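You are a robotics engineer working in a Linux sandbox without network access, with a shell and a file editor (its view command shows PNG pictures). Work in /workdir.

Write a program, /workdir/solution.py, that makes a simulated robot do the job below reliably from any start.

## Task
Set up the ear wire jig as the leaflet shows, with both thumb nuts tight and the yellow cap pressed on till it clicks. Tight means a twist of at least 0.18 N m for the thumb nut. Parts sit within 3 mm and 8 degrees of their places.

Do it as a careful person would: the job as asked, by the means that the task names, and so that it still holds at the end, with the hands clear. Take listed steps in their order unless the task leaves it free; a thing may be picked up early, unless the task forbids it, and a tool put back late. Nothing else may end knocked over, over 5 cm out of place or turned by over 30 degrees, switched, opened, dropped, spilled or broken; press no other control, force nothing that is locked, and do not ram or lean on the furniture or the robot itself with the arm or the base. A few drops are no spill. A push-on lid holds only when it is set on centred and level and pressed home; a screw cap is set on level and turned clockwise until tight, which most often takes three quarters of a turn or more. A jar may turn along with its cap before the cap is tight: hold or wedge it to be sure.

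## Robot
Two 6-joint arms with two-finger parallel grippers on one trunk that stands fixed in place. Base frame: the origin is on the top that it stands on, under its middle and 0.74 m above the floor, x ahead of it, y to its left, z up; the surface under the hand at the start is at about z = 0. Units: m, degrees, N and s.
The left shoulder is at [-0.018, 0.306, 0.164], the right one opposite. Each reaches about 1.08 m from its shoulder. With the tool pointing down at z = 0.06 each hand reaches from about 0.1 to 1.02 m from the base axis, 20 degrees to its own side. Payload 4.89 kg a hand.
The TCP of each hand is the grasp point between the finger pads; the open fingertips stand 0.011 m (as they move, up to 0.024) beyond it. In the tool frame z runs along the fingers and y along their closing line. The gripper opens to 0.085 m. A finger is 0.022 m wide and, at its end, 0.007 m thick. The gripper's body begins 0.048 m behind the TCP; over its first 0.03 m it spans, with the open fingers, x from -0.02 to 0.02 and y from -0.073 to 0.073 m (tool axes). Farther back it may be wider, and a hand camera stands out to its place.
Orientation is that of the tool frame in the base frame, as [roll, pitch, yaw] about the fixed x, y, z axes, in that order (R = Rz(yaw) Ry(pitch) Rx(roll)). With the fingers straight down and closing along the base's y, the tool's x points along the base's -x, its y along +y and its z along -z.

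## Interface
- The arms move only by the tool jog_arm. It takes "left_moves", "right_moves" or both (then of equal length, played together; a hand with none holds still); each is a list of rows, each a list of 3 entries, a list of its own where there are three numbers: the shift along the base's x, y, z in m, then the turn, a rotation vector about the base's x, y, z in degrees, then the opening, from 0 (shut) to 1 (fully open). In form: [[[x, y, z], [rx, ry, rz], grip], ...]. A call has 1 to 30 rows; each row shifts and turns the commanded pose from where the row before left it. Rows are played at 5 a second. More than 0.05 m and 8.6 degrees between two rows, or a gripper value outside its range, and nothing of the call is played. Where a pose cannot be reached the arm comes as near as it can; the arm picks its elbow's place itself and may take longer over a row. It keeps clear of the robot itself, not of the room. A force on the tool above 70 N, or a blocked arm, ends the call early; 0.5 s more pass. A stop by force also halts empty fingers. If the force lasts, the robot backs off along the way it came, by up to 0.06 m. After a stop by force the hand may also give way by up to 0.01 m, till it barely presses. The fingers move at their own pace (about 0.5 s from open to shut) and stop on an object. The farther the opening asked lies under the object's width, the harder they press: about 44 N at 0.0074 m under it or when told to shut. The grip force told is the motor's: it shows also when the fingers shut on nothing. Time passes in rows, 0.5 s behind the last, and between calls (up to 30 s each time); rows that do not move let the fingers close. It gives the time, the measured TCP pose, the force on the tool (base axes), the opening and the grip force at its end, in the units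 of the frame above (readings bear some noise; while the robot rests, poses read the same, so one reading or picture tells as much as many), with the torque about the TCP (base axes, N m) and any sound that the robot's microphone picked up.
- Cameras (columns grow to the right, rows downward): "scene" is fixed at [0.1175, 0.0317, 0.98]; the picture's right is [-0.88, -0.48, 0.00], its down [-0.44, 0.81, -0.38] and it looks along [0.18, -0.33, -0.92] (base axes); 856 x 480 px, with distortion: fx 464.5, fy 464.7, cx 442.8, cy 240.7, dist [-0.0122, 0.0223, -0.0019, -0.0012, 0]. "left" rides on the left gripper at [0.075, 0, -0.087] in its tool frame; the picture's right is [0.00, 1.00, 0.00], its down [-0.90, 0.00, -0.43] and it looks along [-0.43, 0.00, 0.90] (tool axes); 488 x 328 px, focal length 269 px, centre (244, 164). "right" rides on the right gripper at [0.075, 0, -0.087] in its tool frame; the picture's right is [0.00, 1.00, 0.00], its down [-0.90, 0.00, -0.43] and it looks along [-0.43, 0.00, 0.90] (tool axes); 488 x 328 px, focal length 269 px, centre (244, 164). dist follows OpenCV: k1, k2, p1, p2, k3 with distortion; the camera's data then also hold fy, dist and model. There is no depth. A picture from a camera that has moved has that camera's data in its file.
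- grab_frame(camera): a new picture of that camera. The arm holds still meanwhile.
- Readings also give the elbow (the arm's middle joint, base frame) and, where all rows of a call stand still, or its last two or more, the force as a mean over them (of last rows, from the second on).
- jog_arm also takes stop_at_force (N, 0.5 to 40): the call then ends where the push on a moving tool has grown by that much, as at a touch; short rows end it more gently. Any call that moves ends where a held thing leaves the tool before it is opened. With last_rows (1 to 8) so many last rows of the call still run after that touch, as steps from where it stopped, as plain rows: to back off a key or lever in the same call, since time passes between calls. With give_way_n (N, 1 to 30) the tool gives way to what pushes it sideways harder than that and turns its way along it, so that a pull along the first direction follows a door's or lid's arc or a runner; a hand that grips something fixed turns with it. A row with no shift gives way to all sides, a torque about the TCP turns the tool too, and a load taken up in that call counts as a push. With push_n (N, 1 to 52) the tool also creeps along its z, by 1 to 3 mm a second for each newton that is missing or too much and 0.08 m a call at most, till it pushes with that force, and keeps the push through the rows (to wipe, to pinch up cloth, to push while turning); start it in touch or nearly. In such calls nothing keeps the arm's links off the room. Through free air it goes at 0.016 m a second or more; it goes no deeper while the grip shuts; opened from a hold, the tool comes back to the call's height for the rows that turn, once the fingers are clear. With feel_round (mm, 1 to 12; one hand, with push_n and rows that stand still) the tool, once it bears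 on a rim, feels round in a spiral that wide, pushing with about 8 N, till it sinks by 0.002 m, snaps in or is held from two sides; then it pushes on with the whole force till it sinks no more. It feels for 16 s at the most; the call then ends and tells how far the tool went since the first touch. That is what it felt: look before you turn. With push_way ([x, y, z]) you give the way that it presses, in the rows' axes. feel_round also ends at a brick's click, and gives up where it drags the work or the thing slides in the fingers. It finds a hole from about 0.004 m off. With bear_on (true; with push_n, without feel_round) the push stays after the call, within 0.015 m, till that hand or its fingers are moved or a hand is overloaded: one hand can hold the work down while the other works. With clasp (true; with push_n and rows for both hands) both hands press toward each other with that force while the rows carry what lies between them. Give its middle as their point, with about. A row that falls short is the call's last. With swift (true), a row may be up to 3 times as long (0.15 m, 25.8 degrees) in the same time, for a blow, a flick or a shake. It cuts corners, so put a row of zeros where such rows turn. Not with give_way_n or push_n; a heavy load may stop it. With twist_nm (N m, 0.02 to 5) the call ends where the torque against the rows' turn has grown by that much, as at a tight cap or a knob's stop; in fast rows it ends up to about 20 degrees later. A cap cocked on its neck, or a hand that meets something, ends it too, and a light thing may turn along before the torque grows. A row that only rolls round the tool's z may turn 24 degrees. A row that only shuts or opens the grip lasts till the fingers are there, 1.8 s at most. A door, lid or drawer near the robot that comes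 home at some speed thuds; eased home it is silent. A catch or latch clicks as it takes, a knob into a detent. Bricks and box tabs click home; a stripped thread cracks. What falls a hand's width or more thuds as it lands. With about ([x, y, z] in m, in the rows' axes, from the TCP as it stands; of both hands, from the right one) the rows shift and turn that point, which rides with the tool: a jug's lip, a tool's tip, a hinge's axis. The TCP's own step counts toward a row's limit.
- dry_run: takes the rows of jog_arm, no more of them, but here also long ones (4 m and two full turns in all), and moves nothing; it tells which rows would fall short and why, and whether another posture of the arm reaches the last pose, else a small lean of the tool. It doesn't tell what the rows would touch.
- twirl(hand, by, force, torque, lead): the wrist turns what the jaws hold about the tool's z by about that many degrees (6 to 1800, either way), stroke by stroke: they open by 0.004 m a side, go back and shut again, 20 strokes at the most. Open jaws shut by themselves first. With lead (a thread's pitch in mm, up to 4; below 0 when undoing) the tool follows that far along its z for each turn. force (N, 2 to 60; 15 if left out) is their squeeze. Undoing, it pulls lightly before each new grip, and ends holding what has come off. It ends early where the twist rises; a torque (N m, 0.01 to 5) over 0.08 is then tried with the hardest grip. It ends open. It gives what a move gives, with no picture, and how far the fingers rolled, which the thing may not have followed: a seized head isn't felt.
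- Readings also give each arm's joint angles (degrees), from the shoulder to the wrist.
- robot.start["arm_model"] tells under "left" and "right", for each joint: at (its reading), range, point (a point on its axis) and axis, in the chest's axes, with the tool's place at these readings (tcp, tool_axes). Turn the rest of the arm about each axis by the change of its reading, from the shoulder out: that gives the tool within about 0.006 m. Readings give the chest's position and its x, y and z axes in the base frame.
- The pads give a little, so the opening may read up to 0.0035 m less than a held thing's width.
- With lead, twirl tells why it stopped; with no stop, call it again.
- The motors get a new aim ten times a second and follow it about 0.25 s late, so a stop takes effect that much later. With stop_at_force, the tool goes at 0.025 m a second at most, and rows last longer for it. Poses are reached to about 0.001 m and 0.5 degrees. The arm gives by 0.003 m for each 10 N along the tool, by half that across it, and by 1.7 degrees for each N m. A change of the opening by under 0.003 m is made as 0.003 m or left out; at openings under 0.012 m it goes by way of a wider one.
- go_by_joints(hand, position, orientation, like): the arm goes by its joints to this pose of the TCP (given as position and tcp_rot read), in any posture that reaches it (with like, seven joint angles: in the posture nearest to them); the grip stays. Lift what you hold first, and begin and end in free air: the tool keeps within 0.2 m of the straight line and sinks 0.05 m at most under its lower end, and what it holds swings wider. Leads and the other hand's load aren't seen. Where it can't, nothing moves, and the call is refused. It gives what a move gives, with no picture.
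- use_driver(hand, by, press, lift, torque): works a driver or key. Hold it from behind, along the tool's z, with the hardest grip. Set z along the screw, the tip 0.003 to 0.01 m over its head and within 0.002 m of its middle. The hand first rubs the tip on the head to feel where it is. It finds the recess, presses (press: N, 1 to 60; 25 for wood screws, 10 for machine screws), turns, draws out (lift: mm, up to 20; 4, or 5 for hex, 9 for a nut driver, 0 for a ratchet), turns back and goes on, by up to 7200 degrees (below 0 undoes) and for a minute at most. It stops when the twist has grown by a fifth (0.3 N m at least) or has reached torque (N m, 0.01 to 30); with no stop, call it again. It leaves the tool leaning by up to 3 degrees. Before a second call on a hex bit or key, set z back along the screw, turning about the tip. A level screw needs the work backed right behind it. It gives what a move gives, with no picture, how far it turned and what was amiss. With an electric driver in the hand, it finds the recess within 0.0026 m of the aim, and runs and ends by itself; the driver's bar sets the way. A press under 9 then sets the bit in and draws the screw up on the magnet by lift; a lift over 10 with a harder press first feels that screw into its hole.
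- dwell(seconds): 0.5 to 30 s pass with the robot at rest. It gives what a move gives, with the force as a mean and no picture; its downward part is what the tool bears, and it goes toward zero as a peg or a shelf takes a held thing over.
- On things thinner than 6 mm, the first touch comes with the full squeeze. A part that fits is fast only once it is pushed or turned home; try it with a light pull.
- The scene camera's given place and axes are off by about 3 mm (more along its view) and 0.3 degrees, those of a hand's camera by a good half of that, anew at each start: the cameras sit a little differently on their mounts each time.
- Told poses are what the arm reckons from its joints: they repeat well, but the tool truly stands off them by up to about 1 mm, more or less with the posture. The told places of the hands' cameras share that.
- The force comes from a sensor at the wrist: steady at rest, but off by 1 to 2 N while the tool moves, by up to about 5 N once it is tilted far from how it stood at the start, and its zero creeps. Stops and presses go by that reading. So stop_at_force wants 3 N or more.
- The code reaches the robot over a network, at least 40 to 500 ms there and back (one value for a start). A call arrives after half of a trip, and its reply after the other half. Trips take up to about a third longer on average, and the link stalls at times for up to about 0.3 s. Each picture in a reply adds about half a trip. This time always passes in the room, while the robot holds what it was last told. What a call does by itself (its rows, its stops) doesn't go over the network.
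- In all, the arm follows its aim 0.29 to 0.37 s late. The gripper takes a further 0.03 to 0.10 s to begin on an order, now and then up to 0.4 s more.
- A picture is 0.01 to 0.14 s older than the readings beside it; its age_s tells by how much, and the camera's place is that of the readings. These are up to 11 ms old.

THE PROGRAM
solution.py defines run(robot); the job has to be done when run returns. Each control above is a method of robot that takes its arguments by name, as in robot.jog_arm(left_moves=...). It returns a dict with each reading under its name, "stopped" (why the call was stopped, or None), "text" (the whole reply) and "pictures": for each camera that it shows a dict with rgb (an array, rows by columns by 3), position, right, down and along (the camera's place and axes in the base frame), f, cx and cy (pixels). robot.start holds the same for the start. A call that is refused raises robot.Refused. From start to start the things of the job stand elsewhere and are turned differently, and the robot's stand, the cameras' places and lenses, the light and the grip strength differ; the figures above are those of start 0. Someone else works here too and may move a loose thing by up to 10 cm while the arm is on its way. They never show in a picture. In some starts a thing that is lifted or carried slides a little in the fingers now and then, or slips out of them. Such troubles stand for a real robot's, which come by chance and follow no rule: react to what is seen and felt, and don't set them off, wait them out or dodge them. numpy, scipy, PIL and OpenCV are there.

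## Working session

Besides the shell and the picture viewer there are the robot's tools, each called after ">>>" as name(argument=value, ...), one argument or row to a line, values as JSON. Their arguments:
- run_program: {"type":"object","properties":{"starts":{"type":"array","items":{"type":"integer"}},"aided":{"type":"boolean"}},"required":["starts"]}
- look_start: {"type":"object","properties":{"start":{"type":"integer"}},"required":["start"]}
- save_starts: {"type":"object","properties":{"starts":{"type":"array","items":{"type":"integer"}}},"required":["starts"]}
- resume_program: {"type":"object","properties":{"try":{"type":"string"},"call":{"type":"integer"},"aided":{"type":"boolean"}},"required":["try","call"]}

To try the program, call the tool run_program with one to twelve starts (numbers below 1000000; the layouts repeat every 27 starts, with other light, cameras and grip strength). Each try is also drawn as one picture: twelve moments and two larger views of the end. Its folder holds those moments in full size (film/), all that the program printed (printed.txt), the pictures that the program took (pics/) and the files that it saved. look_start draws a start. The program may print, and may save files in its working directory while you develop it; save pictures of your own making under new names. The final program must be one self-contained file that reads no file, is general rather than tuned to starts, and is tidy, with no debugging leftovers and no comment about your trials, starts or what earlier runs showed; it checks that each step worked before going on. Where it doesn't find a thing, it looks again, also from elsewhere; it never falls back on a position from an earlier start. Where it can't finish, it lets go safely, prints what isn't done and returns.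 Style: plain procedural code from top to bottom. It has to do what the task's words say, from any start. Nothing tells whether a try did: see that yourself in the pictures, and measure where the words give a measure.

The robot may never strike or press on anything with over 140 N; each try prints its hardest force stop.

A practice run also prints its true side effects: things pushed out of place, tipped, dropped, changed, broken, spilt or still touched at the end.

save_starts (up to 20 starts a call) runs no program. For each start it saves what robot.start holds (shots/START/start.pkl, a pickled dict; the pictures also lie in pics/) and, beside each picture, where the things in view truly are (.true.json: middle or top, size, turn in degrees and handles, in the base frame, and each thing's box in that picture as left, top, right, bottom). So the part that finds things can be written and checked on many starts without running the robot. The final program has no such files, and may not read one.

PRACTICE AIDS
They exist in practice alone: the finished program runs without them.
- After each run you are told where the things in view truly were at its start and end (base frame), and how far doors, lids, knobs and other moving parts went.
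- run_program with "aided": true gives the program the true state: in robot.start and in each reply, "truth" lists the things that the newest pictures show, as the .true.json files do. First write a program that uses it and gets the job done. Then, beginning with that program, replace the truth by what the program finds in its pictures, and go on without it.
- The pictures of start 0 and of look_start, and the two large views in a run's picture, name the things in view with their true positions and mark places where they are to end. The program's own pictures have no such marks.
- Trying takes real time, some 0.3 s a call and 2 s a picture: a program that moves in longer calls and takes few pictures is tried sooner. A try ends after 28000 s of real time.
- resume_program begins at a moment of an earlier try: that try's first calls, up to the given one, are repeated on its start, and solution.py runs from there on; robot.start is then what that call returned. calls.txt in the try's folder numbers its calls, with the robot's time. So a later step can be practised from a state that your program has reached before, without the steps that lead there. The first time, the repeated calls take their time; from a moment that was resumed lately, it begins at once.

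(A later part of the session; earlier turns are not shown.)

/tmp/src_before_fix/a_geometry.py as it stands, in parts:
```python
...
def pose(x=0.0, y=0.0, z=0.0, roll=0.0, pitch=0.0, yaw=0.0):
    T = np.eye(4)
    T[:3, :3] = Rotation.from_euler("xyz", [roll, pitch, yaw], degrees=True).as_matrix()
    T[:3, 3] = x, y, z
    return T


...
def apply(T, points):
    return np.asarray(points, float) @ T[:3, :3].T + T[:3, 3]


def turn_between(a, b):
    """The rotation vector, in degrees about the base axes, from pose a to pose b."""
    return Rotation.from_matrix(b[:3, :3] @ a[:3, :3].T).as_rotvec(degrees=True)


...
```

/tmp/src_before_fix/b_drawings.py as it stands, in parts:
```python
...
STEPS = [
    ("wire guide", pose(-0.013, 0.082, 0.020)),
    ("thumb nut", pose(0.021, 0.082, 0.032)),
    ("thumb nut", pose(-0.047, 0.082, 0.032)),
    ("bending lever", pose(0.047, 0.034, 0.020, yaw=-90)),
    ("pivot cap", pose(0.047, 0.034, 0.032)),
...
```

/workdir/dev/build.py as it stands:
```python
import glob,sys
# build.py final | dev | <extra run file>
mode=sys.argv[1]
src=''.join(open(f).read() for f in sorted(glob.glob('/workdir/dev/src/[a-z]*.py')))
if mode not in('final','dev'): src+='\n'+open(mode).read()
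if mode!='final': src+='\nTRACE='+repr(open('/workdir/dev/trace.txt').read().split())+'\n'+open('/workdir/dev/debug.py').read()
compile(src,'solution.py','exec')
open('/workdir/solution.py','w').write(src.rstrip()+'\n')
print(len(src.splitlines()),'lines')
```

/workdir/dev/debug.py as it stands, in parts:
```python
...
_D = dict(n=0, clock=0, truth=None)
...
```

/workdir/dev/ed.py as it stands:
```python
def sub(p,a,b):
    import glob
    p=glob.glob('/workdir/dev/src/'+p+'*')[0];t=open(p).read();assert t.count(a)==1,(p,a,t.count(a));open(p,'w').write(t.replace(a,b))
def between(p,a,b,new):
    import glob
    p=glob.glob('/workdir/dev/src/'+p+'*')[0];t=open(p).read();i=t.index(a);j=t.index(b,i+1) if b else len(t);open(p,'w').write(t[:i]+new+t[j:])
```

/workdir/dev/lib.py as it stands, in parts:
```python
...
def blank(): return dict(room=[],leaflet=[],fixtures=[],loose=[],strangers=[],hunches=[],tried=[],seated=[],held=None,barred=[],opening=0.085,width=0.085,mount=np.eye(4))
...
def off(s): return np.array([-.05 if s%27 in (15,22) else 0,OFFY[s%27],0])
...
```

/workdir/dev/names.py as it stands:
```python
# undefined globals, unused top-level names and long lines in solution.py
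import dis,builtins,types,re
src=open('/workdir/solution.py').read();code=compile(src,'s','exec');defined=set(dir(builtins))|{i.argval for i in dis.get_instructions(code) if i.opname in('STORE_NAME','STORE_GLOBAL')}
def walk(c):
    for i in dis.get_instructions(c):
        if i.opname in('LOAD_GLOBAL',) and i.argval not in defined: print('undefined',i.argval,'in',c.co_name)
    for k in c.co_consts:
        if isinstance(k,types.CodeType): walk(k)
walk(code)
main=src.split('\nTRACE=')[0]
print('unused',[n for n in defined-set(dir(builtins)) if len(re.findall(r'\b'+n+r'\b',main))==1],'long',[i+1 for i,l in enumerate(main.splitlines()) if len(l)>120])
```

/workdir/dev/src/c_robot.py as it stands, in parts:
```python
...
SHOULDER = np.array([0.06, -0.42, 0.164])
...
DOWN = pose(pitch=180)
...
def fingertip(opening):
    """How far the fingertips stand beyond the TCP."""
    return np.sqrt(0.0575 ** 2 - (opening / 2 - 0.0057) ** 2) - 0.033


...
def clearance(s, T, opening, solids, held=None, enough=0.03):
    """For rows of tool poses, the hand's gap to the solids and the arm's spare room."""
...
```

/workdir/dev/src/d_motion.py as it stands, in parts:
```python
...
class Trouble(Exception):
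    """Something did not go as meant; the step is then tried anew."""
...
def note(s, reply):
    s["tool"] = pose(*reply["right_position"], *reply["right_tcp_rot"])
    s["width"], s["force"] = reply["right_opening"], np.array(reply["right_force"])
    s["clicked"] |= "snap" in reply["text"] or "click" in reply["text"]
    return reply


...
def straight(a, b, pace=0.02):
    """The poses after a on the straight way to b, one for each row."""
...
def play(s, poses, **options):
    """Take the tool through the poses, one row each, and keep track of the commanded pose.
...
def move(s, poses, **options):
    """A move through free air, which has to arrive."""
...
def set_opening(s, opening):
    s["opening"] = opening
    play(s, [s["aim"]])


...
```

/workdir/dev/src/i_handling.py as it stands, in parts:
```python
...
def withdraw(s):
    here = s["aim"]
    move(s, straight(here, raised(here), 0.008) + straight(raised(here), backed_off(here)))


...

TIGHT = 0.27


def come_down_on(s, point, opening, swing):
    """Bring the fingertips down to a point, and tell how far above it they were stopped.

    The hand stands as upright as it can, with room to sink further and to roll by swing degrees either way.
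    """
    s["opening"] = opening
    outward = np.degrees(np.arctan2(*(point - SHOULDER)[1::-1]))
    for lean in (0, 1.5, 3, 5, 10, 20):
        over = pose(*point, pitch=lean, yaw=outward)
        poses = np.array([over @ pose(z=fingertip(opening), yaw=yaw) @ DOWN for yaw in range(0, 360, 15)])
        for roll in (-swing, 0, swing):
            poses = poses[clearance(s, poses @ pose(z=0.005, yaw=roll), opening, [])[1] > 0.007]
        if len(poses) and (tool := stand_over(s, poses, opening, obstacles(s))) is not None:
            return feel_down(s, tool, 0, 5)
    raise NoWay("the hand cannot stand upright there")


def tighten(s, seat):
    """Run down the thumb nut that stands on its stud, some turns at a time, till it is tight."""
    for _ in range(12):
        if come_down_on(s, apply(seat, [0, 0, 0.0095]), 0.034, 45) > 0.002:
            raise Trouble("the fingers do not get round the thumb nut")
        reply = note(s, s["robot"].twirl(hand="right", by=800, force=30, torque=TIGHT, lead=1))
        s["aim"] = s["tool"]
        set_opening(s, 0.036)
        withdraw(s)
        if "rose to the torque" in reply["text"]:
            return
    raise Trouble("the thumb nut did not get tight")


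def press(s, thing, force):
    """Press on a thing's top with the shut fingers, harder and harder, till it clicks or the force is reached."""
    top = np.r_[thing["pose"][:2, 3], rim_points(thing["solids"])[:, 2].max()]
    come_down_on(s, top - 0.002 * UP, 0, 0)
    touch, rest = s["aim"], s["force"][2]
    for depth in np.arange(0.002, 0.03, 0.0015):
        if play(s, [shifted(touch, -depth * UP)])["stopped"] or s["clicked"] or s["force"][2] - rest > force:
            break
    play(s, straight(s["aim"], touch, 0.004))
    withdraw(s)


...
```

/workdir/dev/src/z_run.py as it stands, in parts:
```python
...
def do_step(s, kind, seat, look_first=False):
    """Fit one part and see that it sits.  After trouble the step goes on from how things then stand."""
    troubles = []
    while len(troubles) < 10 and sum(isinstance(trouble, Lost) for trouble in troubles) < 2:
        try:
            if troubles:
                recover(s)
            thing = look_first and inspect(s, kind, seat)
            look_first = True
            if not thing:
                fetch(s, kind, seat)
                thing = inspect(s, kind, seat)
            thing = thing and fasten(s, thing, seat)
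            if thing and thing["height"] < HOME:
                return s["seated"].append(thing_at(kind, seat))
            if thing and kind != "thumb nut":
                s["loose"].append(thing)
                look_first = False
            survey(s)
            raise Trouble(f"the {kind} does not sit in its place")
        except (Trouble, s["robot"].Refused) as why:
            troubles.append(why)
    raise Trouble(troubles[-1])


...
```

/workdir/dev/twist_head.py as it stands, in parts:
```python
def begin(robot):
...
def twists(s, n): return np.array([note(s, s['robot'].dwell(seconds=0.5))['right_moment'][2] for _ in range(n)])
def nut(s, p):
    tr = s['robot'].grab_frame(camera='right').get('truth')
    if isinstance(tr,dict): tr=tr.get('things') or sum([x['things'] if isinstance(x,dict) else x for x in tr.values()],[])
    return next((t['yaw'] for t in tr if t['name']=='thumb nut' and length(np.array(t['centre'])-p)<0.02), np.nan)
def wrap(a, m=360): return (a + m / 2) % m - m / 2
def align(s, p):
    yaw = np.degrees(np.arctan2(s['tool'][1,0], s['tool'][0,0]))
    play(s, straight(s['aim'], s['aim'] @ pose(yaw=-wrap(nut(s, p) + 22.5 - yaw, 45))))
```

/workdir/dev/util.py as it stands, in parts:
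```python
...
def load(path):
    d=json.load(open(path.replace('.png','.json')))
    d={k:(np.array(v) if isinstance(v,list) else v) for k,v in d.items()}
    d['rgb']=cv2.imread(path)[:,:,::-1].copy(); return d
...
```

>>> resume_program(
  try="021_start160",
  call=185,
  aided=true,
)

```text
start 160: the program ran to its end; ended at 1235 s after 431 calls; force stops 0; side effects: none; picture: runs/032_start160/film.png
truly, at the start (base frame, m): large former middle [0.238, -0.707, 0.017], turned -90.0 degrees; small former middle [0.24, -0.563, 0.017], turned 108.0 degrees; stop peg middle [0.473, -0.743, 0.017], turned 12.0 degrees; stop peg middle [0.243, -0.632, 0.017], turned -33.0 degrees; stop peg middle [0.474, -0.798, 0.017], turned 111.0 degrees; wire guide middle [0.147, -0.125, 0.006], turned 18.0 degrees; bending lever middle [0.435, -0.419, 0.013], turned 85.0 degrees; nylon roller middle [0.241, -0.353, 0.007], turned 124.0 degrees; thumb nut middle [0.267, -0.249, 0.008], turned 139.0 degrees; thumb nut middle [0.191, -0.505, 0.008], turned 124.0 degrees; pivot cap middle [0.188, -0.389, 0.008], turned 87.0 degrees; ladybird head middle [0.427, -0.075, 0.006], turned -90.0 degrees; right wing case middle [0.312, -0.063, 0.006], turned -90.0 degrees; ladybird collar middle [0.426, 0.03, 0.006], turned -90.0 degrees; left wing case middle [0.312, 0.033, 0.006], turned -90.0 degrees; ladybird eye middle [0.491, -0.044, 0.007], turned 90.0 degrees
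truly, at the end (base frame, m): small former middle [0.24, -0.563, 0.017], turned 108.0 degrees; stop peg middle [0.473, -0.743, 0.017], turned 12.0 degrees; stop peg middle [0.474, -0.798, 0.017], turned 111.0 degrees; wire guide middle [0.317, -0.398, 0.026], turned -90.0 degrees; bending lever middle [0.435, -0.419, 0.013], turned 85.0 degrees; nylon roller middle [0.241, -0.353, 0.007], turned 124.0 degrees; thumb nut middle [0.283, -0.398, 0.039], turned 69.0 degrees; thumb nut middle [0.351, -0.398, 0.039], turned 164.0 degrees; pivot cap middle [0.188, -0.389, 0.008], turned 87.0 degrees; leaflet middle [0.617, -0.471, 0.133], turned -86.0 degrees; right wing case middle [0.312, -0.063, 0.006], turned -90.0 degrees; ladybird head middle [0.427, -0.075, 0.006], turned -90.0 degrees; ladybird eye middle [0.491, -0.094, 0.007], turned 90.0 degrees; ladybird leg middle [0.444, 0.508, 0.005], turned 0.0 degrees; ladybird leg middle [0.444, 0.461, 0.005], turned 0.0 degrees; ladybird eye middle [0.491, -0.044, 0.007], turned 90.0 degrees
top [ 0.1 -0.2 -0.3] 0.0127 [353.8, -399.4, 71.3, -179.8, 0.0, 60.4] 3:3/5 6:4/6 9:5/13 11:5/7 12:6/16 12:1/1 12:1/1 11:1/2 11:-0/0 11:-1/0 10:0/1 10:2/2 9:-0/1 9:1/1 9:1/1 9:1/1 9:1/2 8:2/2 8:-0/0 8:1/2
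top [-7.3 -8.8 36.3] 0.0135 [285.1, -401.1, 71.2, 180.0, 0.2, 59.8] 0:8/14 1:7/12 2:7/12 2:9/16 3:12/18 3:10/12 3:9/12 4:8/16 3:8/13 3:9/13 3:10/13 3:8/12 3:8/14 3:8/12 4:9/12 4:9/13 4:21/30 4:8/13 4:23/27 4:11/18
```

```bash
cd /workdir && cat dev/twist_head.py - > dev/twist_test7.py <<'E'
def run(robot):
    s = begin(robot)
    for k, steps in ((1, (1, 3)), (2, (2,))):
        p = apply(s['jig'] @ STEPS[k][1], [0, 0, 0.0095])
        come_down_on(s, p, 0.034, 45)
        yaw = np.degrees(np.arctan2(s['tool'][1,0], s['tool'][0,0]))
        move(s, straight(s['aim'], s['aim'] @ pose(yaw=wrap(yaw - 130))))
        y0 = nut(s, p); align(s, p); zero = twists(s, 4).mean(); T = s['aim']
        for step in steps:
            out = []
            for limit in (0.05, 0.1, 0.14, 0.18, 0.22, 0.26, 0.3, 0.35, 0.4):
                a = wrap(y0 - nut(s, p))
                set_opening(s, 0.034); move(s, straight(s['aim'], T @ pose(yaw=a))); set_opening(s, 0)
                play(s, straight(s['aim'], T @ pose(yaw=-30)))
                b = wrap(y0 - nut(s, p))
                first = -30 if step > 1 else -22
                if step == 1: play(s, straight(s['aim'], T @ pose(yaw=first)))
                m0 = twists(s, 3).mean() - zero
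                r = play(s, [T @ pose(yaw=first + step * i) for i in range(1, 31)], twist_nm=limit)
                m = twists(s, 8) - zero
                out.append(f"{limit}{'' if r['stopped'] else '!'}: ({b:.0f},{m0*100:.0f}) nut {wrap(y0 - nut(s, p)):.0f} hand {-turn_between(T, s['tool'])[2]:.0f} {m.mean()*100:.0f}/{m.max()*100:.0f}")
            print('nut', k, 'step', step, ' | '.join(out))
        set_opening(s, 0.036); withdraw(s)
E
python dev/build.py dev/twist_test7.py
```

```text
1913 lines
```

>>> resume_program(
  try="021_start149",
  call=184,
  aided=true,
)

```text
start 149: the program ran to its end; ended at 1322 s after 555 calls; force stops 0; side effects: none; picture: runs/033_start149/film.png
truly, at the start (base frame, m): large former middle [0.464, -0.513, 0.017], turned -4.0 degrees; small former middle [0.257, -0.606, 0.017], turned -42.0 degrees; stop peg middle [0.126, -0.244, 0.017], turned 68.0 degrees; stop peg middle [0.224, -0.314, 0.017], turned 4.0 degrees; stop peg middle [0.489, -0.632, 0.017], turned -48.0 degrees; wire guide middle [0.073, 0.078, 0.006], turned -95.0 degrees; bending lever middle [0.393, -0.432, 0.013], turned 173.0 degrees; nylon roller middle [0.313, 0.054, 0.007], turned 76.0 degrees; thumb nut middle [0.221, -0.136, 0.008], turned 139.0 degrees; thumb nut middle [0.21, -0.215, 0.008], turned 88.0 degrees; pivot cap middle [0.232, 0.035, 0.008], turned 44.0 degrees; leaflet middle [0.605, -0.341, 0.133], turned -88.0 degrees; ladybird eye middle [0.491, 0.106, 0.007], turned 90.0 degrees; ladybird head middle [0.427, 0.125, 0.006], turned -90.0 degrees; ladybird eye middle [0.491, 0.156, 0.007], turned 90.0 degrees; right wing case middle [0.312, 0.137, 0.006], turned -90.0 degrees
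truly, at the end (base frame, m): stop peg middle [0.126, -0.244, 0.017], turned 68.0 degrees; stop peg middle [0.224, -0.314, 0.017], turned 4.0 degrees; stop peg middle [0.489, -0.632, 0.017], turned -48.0 degrees; wire guide middle [0.317, -0.198, 0.026], turned -90.0 degrees; bending lever middle [0.393, -0.432, 0.013], turned 173.0 degrees; nylon roller middle [0.313, 0.054, 0.007], turned 76.0 degrees; thumb nut middle [0.351, -0.198, 0.039], turned 111.0 degrees; thumb nut middle [0.283, -0.198, 0.039], turned 67.0 degrees; pivot cap middle [0.232, 0.035, 0.008], turned 44.0 degrees; leaflet middle [0.605, -0.341, 0.133], turned -88.0 degrees; right wing case middle [0.312, 0.137, 0.006], turned -90.0 degrees; ladybird head middle [0.427, 0.125, 0.006], turned -90.0 degrees; ladybird eye middle [0.491, 0.106, 0.007], turned 90.0 degrees; leaflet middle [0.63, 0.43, 0.133], turned -90.0 degrees; leaf plaque middle [0.373, 0.43, 0.018], turned -90.0 degrees; ladybird eye middle [0.491, 0.156, 0.007], turned 90.0 degrees
nut 1 step 1 0.05: (-30,0) nut -10 hand -10 -2/6 | 0.1: (-30,-1) nut -8 hand -8 -1/6 | 0.14: (-30,1) nut -4 hand -4 5/13 | 0.18: (-31,0) nut -2 hand -2 -2/13 | 0.22: (-30,-1) nut -2 hand -1 -6/8 | 0.26: (-30,0) nut 1 hand 2 -2/8 | 0.3: (-29,-2) nut 2 hand 2 -6/6 | 0.35!: (-30,0) nut 6 hand 7 7/10 | 0.4!: (-30,-1) nut 7 hand 8 11/20
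nut 1 step 3 0.05: (-30,-3) nut -11 hand -12 -0/2 | 0.1: (-30,-2) nut -6 hand -6 -2/8 | 0.14: (-30,-2) nut -4 hand -4 4/13 | 0.18: (-30,-1) nut -2 hand -2 -6/10 | 0.22: (-30,-2) nut -1 hand -1 -2/12 | 0.26: (-30,-1) nut 1 hand 1 -4/8 | 0.3: (-30,-2) nut 2 hand 2 -4/6 | 0.35: (-30,-2) nut 5 hand 5 -2/10 | 0.4: (-30,-2) nut 8 hand 9 -0/6
nut 2 step 2 0.05: (-30,-1) nut -18 hand -18 1/9 | 0.1: (-30,0) nut -14 hand -14 4/12 | 0.14: (-30,0) nut -13 hand -13 2/11 | 0.18: (-30,0) nut -10 hand -10 -4/6 | 0.22: (-30,-3) nut -8 hand -8 -2/9 | 0.26: (-30,-2) nut -6 hand -6 -2/8 | 0.3: (-30,-0) nut -4 hand -4 3/11 | 0.35: (-30,0) nut -2 hand -2 1/12 | 0.4: (-30,-1) nut 2 hand 2 2/9
```

>>> resume_program(
  try="021_start160",
  call=185,
  aided=true,
)

```text
start 160: the program ran to its end; ended at 1494 s after 555 calls; force stops 0; side effects: none; picture: runs/034_start160/film.png
truly, at the start (base frame, m): large former middle [0.238, -0.707, 0.017], turned -90.0 degrees; small former middle [0.24, -0.563, 0.017], turned 108.0 degrees; stop peg middle [0.473, -0.743, 0.017], turned 12.0 degrees; stop peg middle [0.243, -0.632, 0.017], turned -33.0 degrees; stop peg middle [0.474, -0.798, 0.017], turned 111.0 degrees; wire guide middle [0.147, -0.125, 0.006], turned 18.0 degrees; bending lever middle [0.435, -0.419, 0.013], turned 85.0 degrees; nylon roller middle [0.241, -0.353, 0.007], turned 124.0 degrees; thumb nut middle [0.267, -0.249, 0.008], turned 139.0 degrees; thumb nut middle [0.191, -0.505, 0.008], turned 124.0 degrees; pivot cap middle [0.188, -0.389, 0.008], turned 87.0 degrees; ladybird head middle [0.427, -0.075, 0.006], turned -90.0 degrees; right wing case middle [0.312, -0.063, 0.006], turned -90.0 degrees; ladybird collar middle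 [0.426, 0.03, 0.006], turned -90.0 degrees; left wing case middle [0.312, 0.033, 0.006], turned -90.0 degrees; ladybird eye middle [0.491, -0.044, 0.007], turned 90.0 degrees
truly, at the end (base frame, m): small former middle [0.24, -0.563, 0.017], turned 108.0 degrees; stop peg middle [0.473, -0.743, 0.017], turned 12.0 degrees; stop peg middle [0.474, -0.798, 0.017], turned 111.0 degrees; wire guide middle [0.317, -0.398, 0.026], turned -90.0 degrees; bending lever middle [0.435, -0.419, 0.013], turned 85.0 degrees; nylon roller middle [0.241, -0.353, 0.007], turned 124.0 degrees; thumb nut middle [0.283, -0.398, 0.039], turned 74.0 degrees; thumb nut middle [0.351, -0.398, 0.039], turned 160.0 degrees; pivot cap middle [0.188, -0.389, 0.008], turned 87.0 degrees; leaflet middle [0.617, -0.471, 0.133], turned -86.0 degrees; right wing case middle [0.312, -0.063, 0.006], turned -90.0 degrees; ladybird head middle [0.427, -0.075, 0.006], turned -90.0 degrees; ladybird eye middle [0.491, -0.094, 0.007], turned 90.0 degrees; ladybird leg middle [0.444, 0.508, 0.005], turned 0.0 degrees; ladybird leg middle [0.444, 0.461, 0.005], turned 0.0 degrees; ladybird leg middle [0.334, 0.508, 0.005], turned 0.0 degrees
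nut 1 step 1 0.05: (-30,-1) nut -2 hand -2 -1/5 | 0.1: (-31,0) nut 2 hand 2 1/9 | 0.14: (-30,-1) nut 3 hand 3 -2/3 | 0.18: (-30,-2) nut 5 hand 5 3/10 | 0.22!: (-30,1) nut 7 hand 8 8/11 | 0.26!: (-30,-1) nut 6 hand 8 6/10 | 0.3!: (-30,-2) nut 6 hand 8 6/12 | 0.35!: (-29,-1) nut 7 hand 8 7/14 | 0.4!: (-30,-2) nut 7 hand 8 6/12
nut 1 step 3 0.05: (-30,-5) nut -2 hand -3 -2/3 | 0.1: (-30,0) nut 2 hand 2 -2/1 | 0.14: (-29,0) nut 5 hand 4 -6/2 | 0.18: (-30,-4) nut 6 hand 6 1/6 | 0.22: (-30,-3) nut 7 hand 7 5/12 | 0.26: (-30,-4) nut 9 hand 10 4/9 | 0.3: (-29,-3) nut 11 hand 13 10/15 | 0.35!: (-29,-3) nut 13 hand 60 11/12 | 0.4!: (-29,-4) nut 13 hand 60 10/11
nut 2 step 2 0.05: (-29,-2) nut -15 hand -15 1/6 | 0.1: (-30,2) nut -10 hand -10 2/6 | 0.14: (-30,1) nut -8 hand -8 -1/4 | 0.18: (-30,1) nut -7 hand -7 -0/8 | 0.22: (-30,-1) nut -5 hand -4 4/10 | 0.26: (-29,-0) nut -4 hand -3 6/12 | 0.3: (-29,-0) nut -1 hand 1 15/18 | 0.35!: (-29,-4) nut -1 hand 30 -1/1 | 0.4!: (-29,-3) nut -1 hand 30 -1/2
```

```bash
cd /workdir && export OMP_NUM_THREADS=1
grep -h '   twirl' runs/021_start103/log.txt runs/016_start96/log.txt runs/023_start184/log.txt runs/023_start177/log.txt | sed 's/{.*}//; s/cpu[0-9]*//' | cut -c1-190 | head -30; cat > /tmp/a.py <<'E'
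exec(open('dev/lib.py').read())
D=pickle.load(open('dev/truth27.pkl','rb'))
seen=set()
for k,(s0,T) in D.items():
    if tuple(off(k)) in seen: continue
    seen.add(tuple(off(k))); s=dict(blank(),**s0); out=[]
    for _,seat in STEPS[1:3]:
        point=apply(s['jig']@seat,[0,0,.0095]); opening=.034
        outward = np.degrees(np.arctan2(*(point - SHOULDER)[1::-1]))
        for rolls in ((-45,0,45),range(-45,46,15)):
            for lean in (0,1.5,3,5,10,20):
                over = pose(*point, pitch=lean, yaw=outward)
                poses = np.array([over @ pose(z=fingertip(opening), yaw=yaw) @ DOWN for yaw in range(0, 360, 15)])
                for roll in rolls: poses = poses[clearance(s, poses @ pose(z=0.005, yaw=roll), opening, [])[1] > 0.007]
                if len(poses): out.append((lean,len(poses))); break
    print(k,off(k),out)
E
python /tmp/a.py
```

```text
[120 315s ]    twirl 0  [0.3012, -0.548, 0.0624] [-179.6, 0.7, 117.1] F [-0.5, 0.2, 0.4] M [-0.05, -0.09, 0.03] w 0.0389 0.1  ['head pan, tilt: [-32.4, 47.0]', 'fingers rolled: 800.0', 'stro
[126 379s ]    twirl 0  [0.3011, -0.5475, 0.0639] [179.8, 0.8, 42.6] F [-1.2, 0.6, 0.5] M [-0.07, -0.19, 0.04] w 0.0389 0.0  ['head pan, tilt: [-32.4, 47.0]', 'fingers rolled: 800.0', 'strok
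[132 441s ]    twirl 0  [0.3007, -0.5481, 0.063] [179.9, -0.5, 52.4] F [-1.0, 0.6, -0.2] M [-0.06, -0.13, 0.04] w 0.0392 0.1 the twist at the wrist rose to the torque asked for ['head pan, t
[176 586s ]    twirl 0  [0.2336, -0.5483, 0.063] [178.9, -2.6, 154.1] F [-0.2, 0.3, 0.5] M [-0.02, -0.06, 0.04] w 0.0389 0.1  ['head pan, tilt: [-32.4, 47.0]', 'fingers rolled: 470.0', 'stro
[182 666s ]    twirl 0  [0.2339, -0.5484, 0.0631] [178.8, -3.0, 154.3] F [-0.3, 0.2, 0.4] M [-0.01, -0.09, 0.04] w 0.0395 0.0  ['head pan, tilt: [-32.4, 47.0]', 'fingers rolled: 470.0', 'str
[188 746s ]    twirl 0  [0.2337, -0.5486, 0.0624] [178.8, -2.8, 153.9] F [-0.5, -0.1, -0.4] M [0.03, -0.11, 0.04] w 0.0384 0.1  ['head pan, tilt: [-32.4, 47.0]', 'fingers rolled: 470.0', 'st
[194 824s ]    twirl 0  [0.2339, -0.5486, 0.063] [178.6, -3.3, 154.2] F [-0.1, -1.1, 0.1] M [0.21, -0.07, 0.03] w 0.0364 0.0  ['head pan, tilt: [-32.4, 47.0]', 'fingers rolled: 470.0', 'stro
[200 892s ]    twirl 0  [0.2338, -0.5482, 0.0641] [178.1, -2.4, -177.4] F [0.0, -0.5, 0.0] M [0.11, -0.05, 0.03] w 0.0392 0.0 the twist at the wrist rose to the torque asked for ['head pan, 
[109 235s ]    twirl 0  [0.3009, -0.298, 0.0644] [179.6, 0.6, 177.8] F [0.1, 0.2, -0.1] M [-0.03, 0.02, -0.02] w 0.0384 0.1  ['fingers rolled: 900.0', 'strokes: 7']
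[110 300s ]    twirl 0  [0.3012, -0.2982, 0.061] [178.8, 0.9, 178.1] F [-0.3, 0.1, 0.0] M [-0.03, -0.05, -0.01] w 0.0372 0.1  ['fingers rolled: 900.0', 'strokes: 7']
[111 338s ]    twirl 0  [0.3008, -0.2982, 0.0596] [179.3, 0.8, -155.9] F [-0.1, 0.3, 0.0] M [-0.05, -0.01, -0.02] w 0.0365 0.0 the twist at the wrist rose to the torque asked for ['fingers r
[148 453s ]    twirl 0  [0.2336, -0.2978, 0.0653] [179.6, -3.2, -140.1] F [-0.6, -0.1, 0.0] M [0.0, -0.08, -0.01] w 0.0365 0.1  ['fingers rolled: 430.0', 'strokes: 7']
[149 518s ]    twirl 0  [0.2339, -0.2974, 0.0641] [178.6, -2.3, -129.5] F [-0.8, 0.3, 0.0] M [-0.06, -0.11, 0.01] w 0.0389 0.2  ['fingers rolled: 410.0', 'strokes: 7']
[150 582s ]    twirl 0  [0.2339, -0.2975, 0.0633] [178.4, -2.1, -129.1] F [-0.7, 0.7, 0.0] M [-0.1, -0.1, 0.01] w 0.0391 0.1  ['fingers rolled: 420.0', 'strokes: 7']
[151 647s ]    twirl 0  [0.2339, -0.2978, 0.0625] [178.4, -1.9, -128.5] F [-0.7, 0.4, 0.2] M [-0.08, -0.09, 0.0] w 0.0367 0.1  ['fingers rolled: 420.0', 'strokes: 7']
[152 713s ]    twirl 0  [0.2338, -0.2977, 0.0609] [178.5, -1.1, -128.1] F [-0.2, 0.4, 0.1] M [-0.06, -0.03, -0.01] w 0.0389 0.1  ['fingers rolled: 420.0', 'strokes: 7']
[153 742s ]    twirl 0  [0.2334, -0.2975, 0.0606] [179.0, -0.2, -95.9] F [0.0, 0.5, -0.1] M [-0.09, -0.01, -0.02] w 0.0384 0.0 the twist at the wrist rose to the torque asked for ['fingers r
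[327 650s ]    twirl 0  [0.3015, -0.5481, 0.0627] [179.9, -0.3, -32.6] F [-0.5, -0.6, 0.2] M [0.08, -0.07, 0.03] w 0.0384 0.1  ['head pan, tilt: [-42.9, 46.7]', 'fingers rolled: 800.0', 'str
[333 721s ]    twirl 0  [0.3019, -0.5479, 0.0615] [-179.2, -0.4, 117.2] F [0.1, 0.4, 0.0] M [-0.05, 0.01, 0.04] w 0.0372 0.0  ['head pan, tilt: [-42.9, 46.7]', 'fingers rolled: 800.0', 'stro
[339 781s ]    twirl 0  [0.302, -0.5484, 0.0635] [-179.6, -0.2, 148.0] F [0.5, -0.6, -0.8] M [0.08, 0.06, 0.03] w 0.0364 0.1 the twist at the wrist rose to the torque asked for ['head pan, t
[718 1598s ]    twirl 0  [0.2345, -0.5493, 0.0642] [179.7, -2.9, 148.8] F [-0.4, -0.2, -0.1] M [0.04, -0.05, 0.03] w 0.0392 0.1  ['head pan, tilt: [-42.9, 46.7]', 'fingers rolled: 490.0', 's
[724 1668s ]    twirl 0  [0.234, -0.5492, 0.064] [178.8, -3.4, 154.0] F [-0.2, 0.1, -0.4] M [0.02, -0.04, 0.03] w 0.0384 0.1  ['head pan, tilt: [-42.9, 46.7]', 'fingers rolled: 410.0', 'stro
[730 1738s ]    twirl 0  [0.2343, -0.5493, 0.0635] [179.4, -2.6, 153.3] F [0.1, 0.6, -0.5] M [-0.05, 0.02, 0.04] w 0.0372 0.0  ['head pan, tilt: [-42.9, 46.7]', 'fingers rolled: 410.0', 'str
[736 1813s ]    twirl 0  [0.2341, -0.5492, 0.0634] [179.0, -2.9, 154.4] F [0.1, 0.7, -0.5] M [-0.07, 0.0, 0.04] w 0.0364 0.0  ['head pan, tilt: [-42.9, 46.7]', 'fingers rolled: 470.0', 'stro
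[742 1895s ]    twirl 0  [0.2346, -0.5491, 0.0643] [178.4, -1.7, -179.9] F [0.4, 0.7, -0.8] M [-0.09, 0.05, 0.04] w 0.0396 0.0 the twist at the wrist rose to the torque asked for ['head pan,
[118 252s ]    twirl 0  [0.301, -0.2981, 0.0622] [179.4, 0.7, 172.1] F [0.7, 0.3, 0.3] M [-0.04, 0.12, 0.01] w 0.036 0.1  ['head pan, tilt: [-28.9, 60.6]', 'fingers rolled: 800.0', 'strokes:
[124 313s ]    twirl 0  [0.3014, -0.2985, 0.0618] [-179.6, -0.9, 96.6] F [0.2, 0.3, 0.1] M [-0.04, 0.05, 0.0] w 0.0372 0.0  ['head pan, tilt: [-28.9, 60.6]', 'fingers rolled: 800.0', 'stroke
[130 372s ]    twirl 0  [0.3012, -0.2978, 0.0628] [-179.7, 0.0, 115.4] F [0.5, -0.5, 0.2] M [0.09, 0.1, 0.0] w 0.0364 0.0 the twist at the wrist rose to the torque asked for ['head pan, tilt
[242 621s ]    twirl 0  [0.2343, -0.2975, 0.0637] [179.1, -3.0, -134.8] F [0.9, 0.1, 0.4] M [-0.01, 0.16, 0.02] w 0.0384 0.1  ['head pan, tilt: [-28.9, 60.6]', 'fingers rolled: 530.0', 'stro
[248 697s ]    twirl 0  [0.2344, -0.2976, 0.0635] [178.7, -2.5, -134.9] F [1.1, 0.0, 0.4] M [0.02, 0.2, 0.0] w 0.0396 0.1  ['head pan, tilt: [-28.9, 60.6]', 'fingers rolled: 470.0', 'strokes
0 [0 0 0] [(0, 18), (0, 16), (0, 18), (0, 16)]
1 [ 0.   -0.05  0.  ] [(0, 18), (0, 16), (0, 18), (0, 16)]
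2 [ 0.  -0.3  0. ] [(0, 18), (0, 16), (0, 9), (0, 7)]
8 [ 0.  -0.1  0. ] [(0, 18), (0, 16), (0, 18), (0, 16)]
10 [ 0.  -0.2  0. ] [(0, 18), (0, 16), (1.5, 8), (1.5, 6)]
13 [ 0.   -0.15  0.  ] [(0, 18), (0, 16), (0, 9), (0, 7)]
15 [-0.05 -0.1   0.  ] [(0, 15), (0, 15), (3, 6), (3, 4)]
22 [-0.05 -0.35  0.  ] [(0, 15), (0, 15), (3, 7), (3, 5)]
```

```bash
cd /workdir && export OMP_NUM_THREADS=1 && cat > /tmp/e.py <<'E'
exec(open('dev/ed.py').read())
sub('i_','''TIGHT = 0.27
''','''SNUG, LEAST_TWIST, MOST_TWIST = 0.2, 0.24, 0.4
''')
sub('i_','''        for roll in (-swing, 0, swing):
''','''        for roll in range(-swing, swing + 1, 15):
''')
sub('d_','''    s["width"], s["force"] = reply["right_opening"], np.array(reply["right_force"])
''','''    s["width"], s["squeeze"] = reply["right_opening"], reply["right_grasp_force"]
    s["force"] = np.array(reply["right_force"])
''')
between('i_','def tighten','def press','''def reach_round_nut(s, seat):
    if come_down_on(s, apply(seat, [0, 0, 0.0095]), 0.034, 45) > 0.002:
        raise Trouble("the fingers do not get round the thumb nut")


def run_down(s, seat):
    """Give the thumb nut on a stud a few turns; tell whether that has made it snug."""
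    reach_round_nut(s, seat)
    reply = note(s, s["robot"].twirl(hand="right", by=800, force=30, torque=SNUG, lead=1))
    s["aim"] = s["tool"]
    set_opening(s, 0.036)
    withdraw(s)
    return "rose to the torque" in reply["text"]


def twist(s):
    return s["robot"].dwell(seconds=0.5)["right_moment"][2]


def pull_tight(s, seat, leverage):
    """Tighten a snug thumb nut, with a twist of leverage times the fingers' squeeze; tell whether that was reached.

    Fingers that shut on a snug nut's corners twist it one way or the other.  So the nut is first eased back
    till it runs free, and the twist is counted from there.
    """
    reach_round_nut(s, seat)
    start, idle, tight = s["aim"], twist(s), False
    set_opening(s, 0)
    play(s, straight(start, start @ pose(yaw=-45)))
    torque = float(np.clip(leverage * s["squeeze"], LEAST_TWIST, MOST_TWIST))
    if all(abs(twist(s) - idle) < 0.07 for _ in range(4)):
        reply = play(s, [start @ pose(yaw=yaw) for yaw in range(-42, 46, 3)], twist_nm=torque)
        tight = "torque grew" in (reply["stopped"] or "")
    set_opening(s, 0.036)
    withdraw(s)
    if tight:
        print(f"A thumb nut is tightened to {torque:.2f} N m.")
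    return tight


def tighten(s, seat):
    """Run down the thumb nut that stands on its stud and pull it tight, asking for less if the fingers slip."""
    for _ in range(12):
        if run_down(s, seat) and any(pull_tight(s, seat, leverage) for leverage in (0.015, 0.014, 0.012, 0.01)):
            return
    raise Trouble("the thumb nut did not get tight")


''')
sub('z_','''            if troubles:
''','''            if troubles:
                print(f"Trying the {kind} again: {troubles[-1]}.")
''')
E
python /tmp/e.py
cat dev/twist_head.py - > dev/twist_test8.py <<'E'
def run(robot):
    s = begin(robot)
    for k in (1, 2):
        seat = s['jig'] @ STEPS[k][1]; p = apply(seat, [0, 0, 0.0095])
        come_down_on(s, p, 0.034, 45); y0 = nut(s, p); withdraw(s)
        for i in range(4):
            n0 = _D['n']
            tighten(s, seat)
            print('nut', k, wrap(y0 - nut(s, p)), 'calls', _D['n'] - n0)
            if i < 3:
                reach_round_nut(s, seat); play(s, straight(s['aim'], s['aim'] @ pose(yaw=15 * i))); set_opening(s, 0); play(s, straight(s['aim'], s['aim'] @ pose(yaw=-45 - 15 * i))); set_opening(s, 0.036); withdraw(s)
E
echo "$(cat dev/trace.txt) pull_tight" > dev/trace.txt; python dev/build.py dev/twist_test8.py
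```

```text
1937 lines
```

>>> resume_program(
  try="021_start160",
  call=185,
  aided=true,
)

```text
start 160: the program ran to its end; ended at 1303 s after 251 calls; force stops 0; side effects: none; picture: runs/035_start160/film.png
truly, at the start (base frame, m): large former middle [0.238, -0.707, 0.017], turned -90.0 degrees; small former middle [0.24, -0.563, 0.017], turned 108.0 degrees; stop peg middle [0.473, -0.743, 0.017], turned 12.0 degrees; stop peg middle [0.243, -0.632, 0.017], turned -33.0 degrees; stop peg middle [0.474, -0.798, 0.017], turned 111.0 degrees; wire guide middle [0.147, -0.125, 0.006], turned 18.0 degrees; bending lever middle [0.435, -0.419, 0.013], turned 85.0 degrees; nylon roller middle [0.241, -0.353, 0.007], turned 124.0 degrees; thumb nut middle [0.267, -0.249, 0.008], turned 139.0 degrees; thumb nut middle [0.191, -0.505, 0.008], turned 124.0 degrees; pivot cap middle [0.188, -0.389, 0.008], turned 87.0 degrees; ladybird head middle [0.427, -0.075, 0.006], turned -90.0 degrees; right wing case middle [0.312, -0.063, 0.006], turned -90.0 degrees; ladybird collar middle [0.426, 0.03, 0.006], turned -90.0 degrees; left wing case middle [0.312, 0.033, 0.006], turned -90.0 degrees; ladybird eye middle [0.491, -0.044, 0.007], turned 90.0 degrees
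truly, at the end (base frame, m): small former middle [0.24, -0.563, 0.017], turned 108.0 degrees; stop peg middle [0.473, -0.743, 0.017], turned 12.0 degrees; stop peg middle [0.243, -0.632, 0.017], turned -33.0 degrees; stop peg middle [0.474, -0.798, 0.017], turned 111.0 degrees; wire guide middle [0.317, -0.398, 0.026], turned -90.0 degrees; bending lever middle [0.435, -0.419, 0.013], turned 85.0 degrees; nylon roller middle [0.241, -0.353, 0.007], turned 124.0 degrees; thumb nut middle [0.283, -0.398, 0.039], turned 74.0 degrees; thumb nut middle [0.351, -0.398, 0.039], turned 161.0 degrees; pivot cap middle [0.188, -0.389, 0.008], turned 87.0 degrees; leaflet middle [0.617, -0.471, 0.133], turned -86.0 degrees; right wing case middle [0.312, -0.063, 0.006], turned -90.0 degrees; ladybird head middle [0.427, -0.075, 0.006], turned -90.0 degrees; ladybird eye middle [0.491, -0.094, 0.007], turned 90.0 degrees; ladybird leg middle [0.444, 0.508, 0.005], turned 0.0 degrees; ladybird leg middle [0.444, 0.461, 0.005], turned 0.0 degrees
A thumb nut is tightened to 0.29 N m.
nut 1 11.0 calls 20
A thumb nut is tightened to 0.29 N m.
nut 1 11.0 calls 20
A thumb nut is tightened to 0.30 N m.
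nut 1 11.0 calls 20
A thumb nut is tightened to 0.28 N m.
nut 1 11.0 calls 33
A thumb nut is tightened to 0.30 N m.
nut 2 -1.0 calls 20
A thumb nut is tightened to 0.30 N m.
nut 2 -2.0 calls 20
A thumb nut is tightened to 0.28 N m.
nut 2 -2.0 calls 33
A thumb nut is tightened to 0.30 N m.
nut 2 -1.0 calls 20
```

>>> resume_program(
  try="021_start149",
  call=184,
  aided=true,
)

```text
start 149: the program ran to its end; ended at 1110 s after 225 calls; force stops 0; side effects: none; picture: runs/036_start149/film.png
truly, at the start (base frame, m): large former middle [0.464, -0.513, 0.017], turned -4.0 degrees; small former middle [0.257, -0.606, 0.017], turned -42.0 degrees; stop peg middle [0.126, -0.244, 0.017], turned 68.0 degrees; stop peg middle [0.224, -0.314, 0.017], turned 4.0 degrees; stop peg middle [0.489, -0.632, 0.017], turned -48.0 degrees; wire guide middle [0.073, 0.078, 0.006], turned -95.0 degrees; bending lever middle [0.393, -0.432, 0.013], turned 173.0 degrees; nylon roller middle [0.313, 0.054, 0.007], turned 76.0 degrees; thumb nut middle [0.221, -0.136, 0.008], turned 139.0 degrees; thumb nut middle [0.21, -0.215, 0.008], turned 88.0 degrees; pivot cap middle [0.232, 0.035, 0.008], turned 44.0 degrees; leaflet middle [0.605, -0.341, 0.133], turned -88.0 degrees; ladybird eye middle [0.491, 0.106, 0.007], turned 90.0 degrees; ladybird head middle [0.427, 0.125, 0.006], turned -90.0 degrees; ladybird eye middle [0.491, 0.156, 0.007], turned 90.0 degrees; right wing case middle [0.312, 0.137, 0.006], turned -90.0 degrees
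truly, at the end (base frame, m): stop peg middle [0.126, -0.244, 0.017], turned 68.0 degrees; stop peg middle [0.224, -0.314, 0.017], turned 4.0 degrees; stop peg middle [0.489, -0.632, 0.017], turned -48.0 degrees; wire guide middle [0.317, -0.198, 0.026], turned -90.0 degrees; bending lever middle [0.393, -0.432, 0.013], turned 173.0 degrees; nylon roller middle [0.313, 0.054, 0.007], turned 76.0 degrees; thumb nut middle [0.351, -0.198, 0.039], turned 112.0 degrees; thumb nut middle [0.283, -0.198, 0.039], turned 69.0 degrees; pivot cap middle [0.232, 0.035, 0.008], turned 44.0 degrees; leaflet middle [0.605, -0.341, 0.133], turned -88.0 degrees; right wing case middle [0.312, 0.137, 0.006], turned -90.0 degrees; ladybird head middle [0.427, 0.125, 0.006], turned -90.0 degrees; ladybird eye middle [0.491, 0.106, 0.007], turned 90.0 degrees; leaflet middle [0.63, 0.43, 0.133], turned -90.0 degrees; leaf plaque middle [0.373, 0.43, 0.018], turned -90.0 degrees; ladybird eye middle [0.491, 0.156, 0.007], turned 90.0 degrees
A thumb nut is tightened to 0.40 N m.
nut 1 7.0 calls 20
A thumb nut is tightened to 0.40 N m.
nut 1 6.0 calls 20
A thumb nut is tightened to 0.40 N m.
nut 1 7.0 calls 20
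A thumb nut is tightened to 0.40 N m.
nut 1 7.0 calls 20
A thumb nut is tightened to 0.40 N m.
nut 2 0.0 calls 20
A thumb nut is tightened to 0.40 N m.
nut 2 1.0 calls 20
A thumb nut is tightened to 0.40 N m.
nut 2 1.0 calls 20
A thumb nut is tightened to 0.40 N m.
nut 2 0.0 calls 20
```

```bash
cd /workdir && python dev/build.py final && python dev/names.py
```

```text
1844 lines
unused ['run'] long []
```

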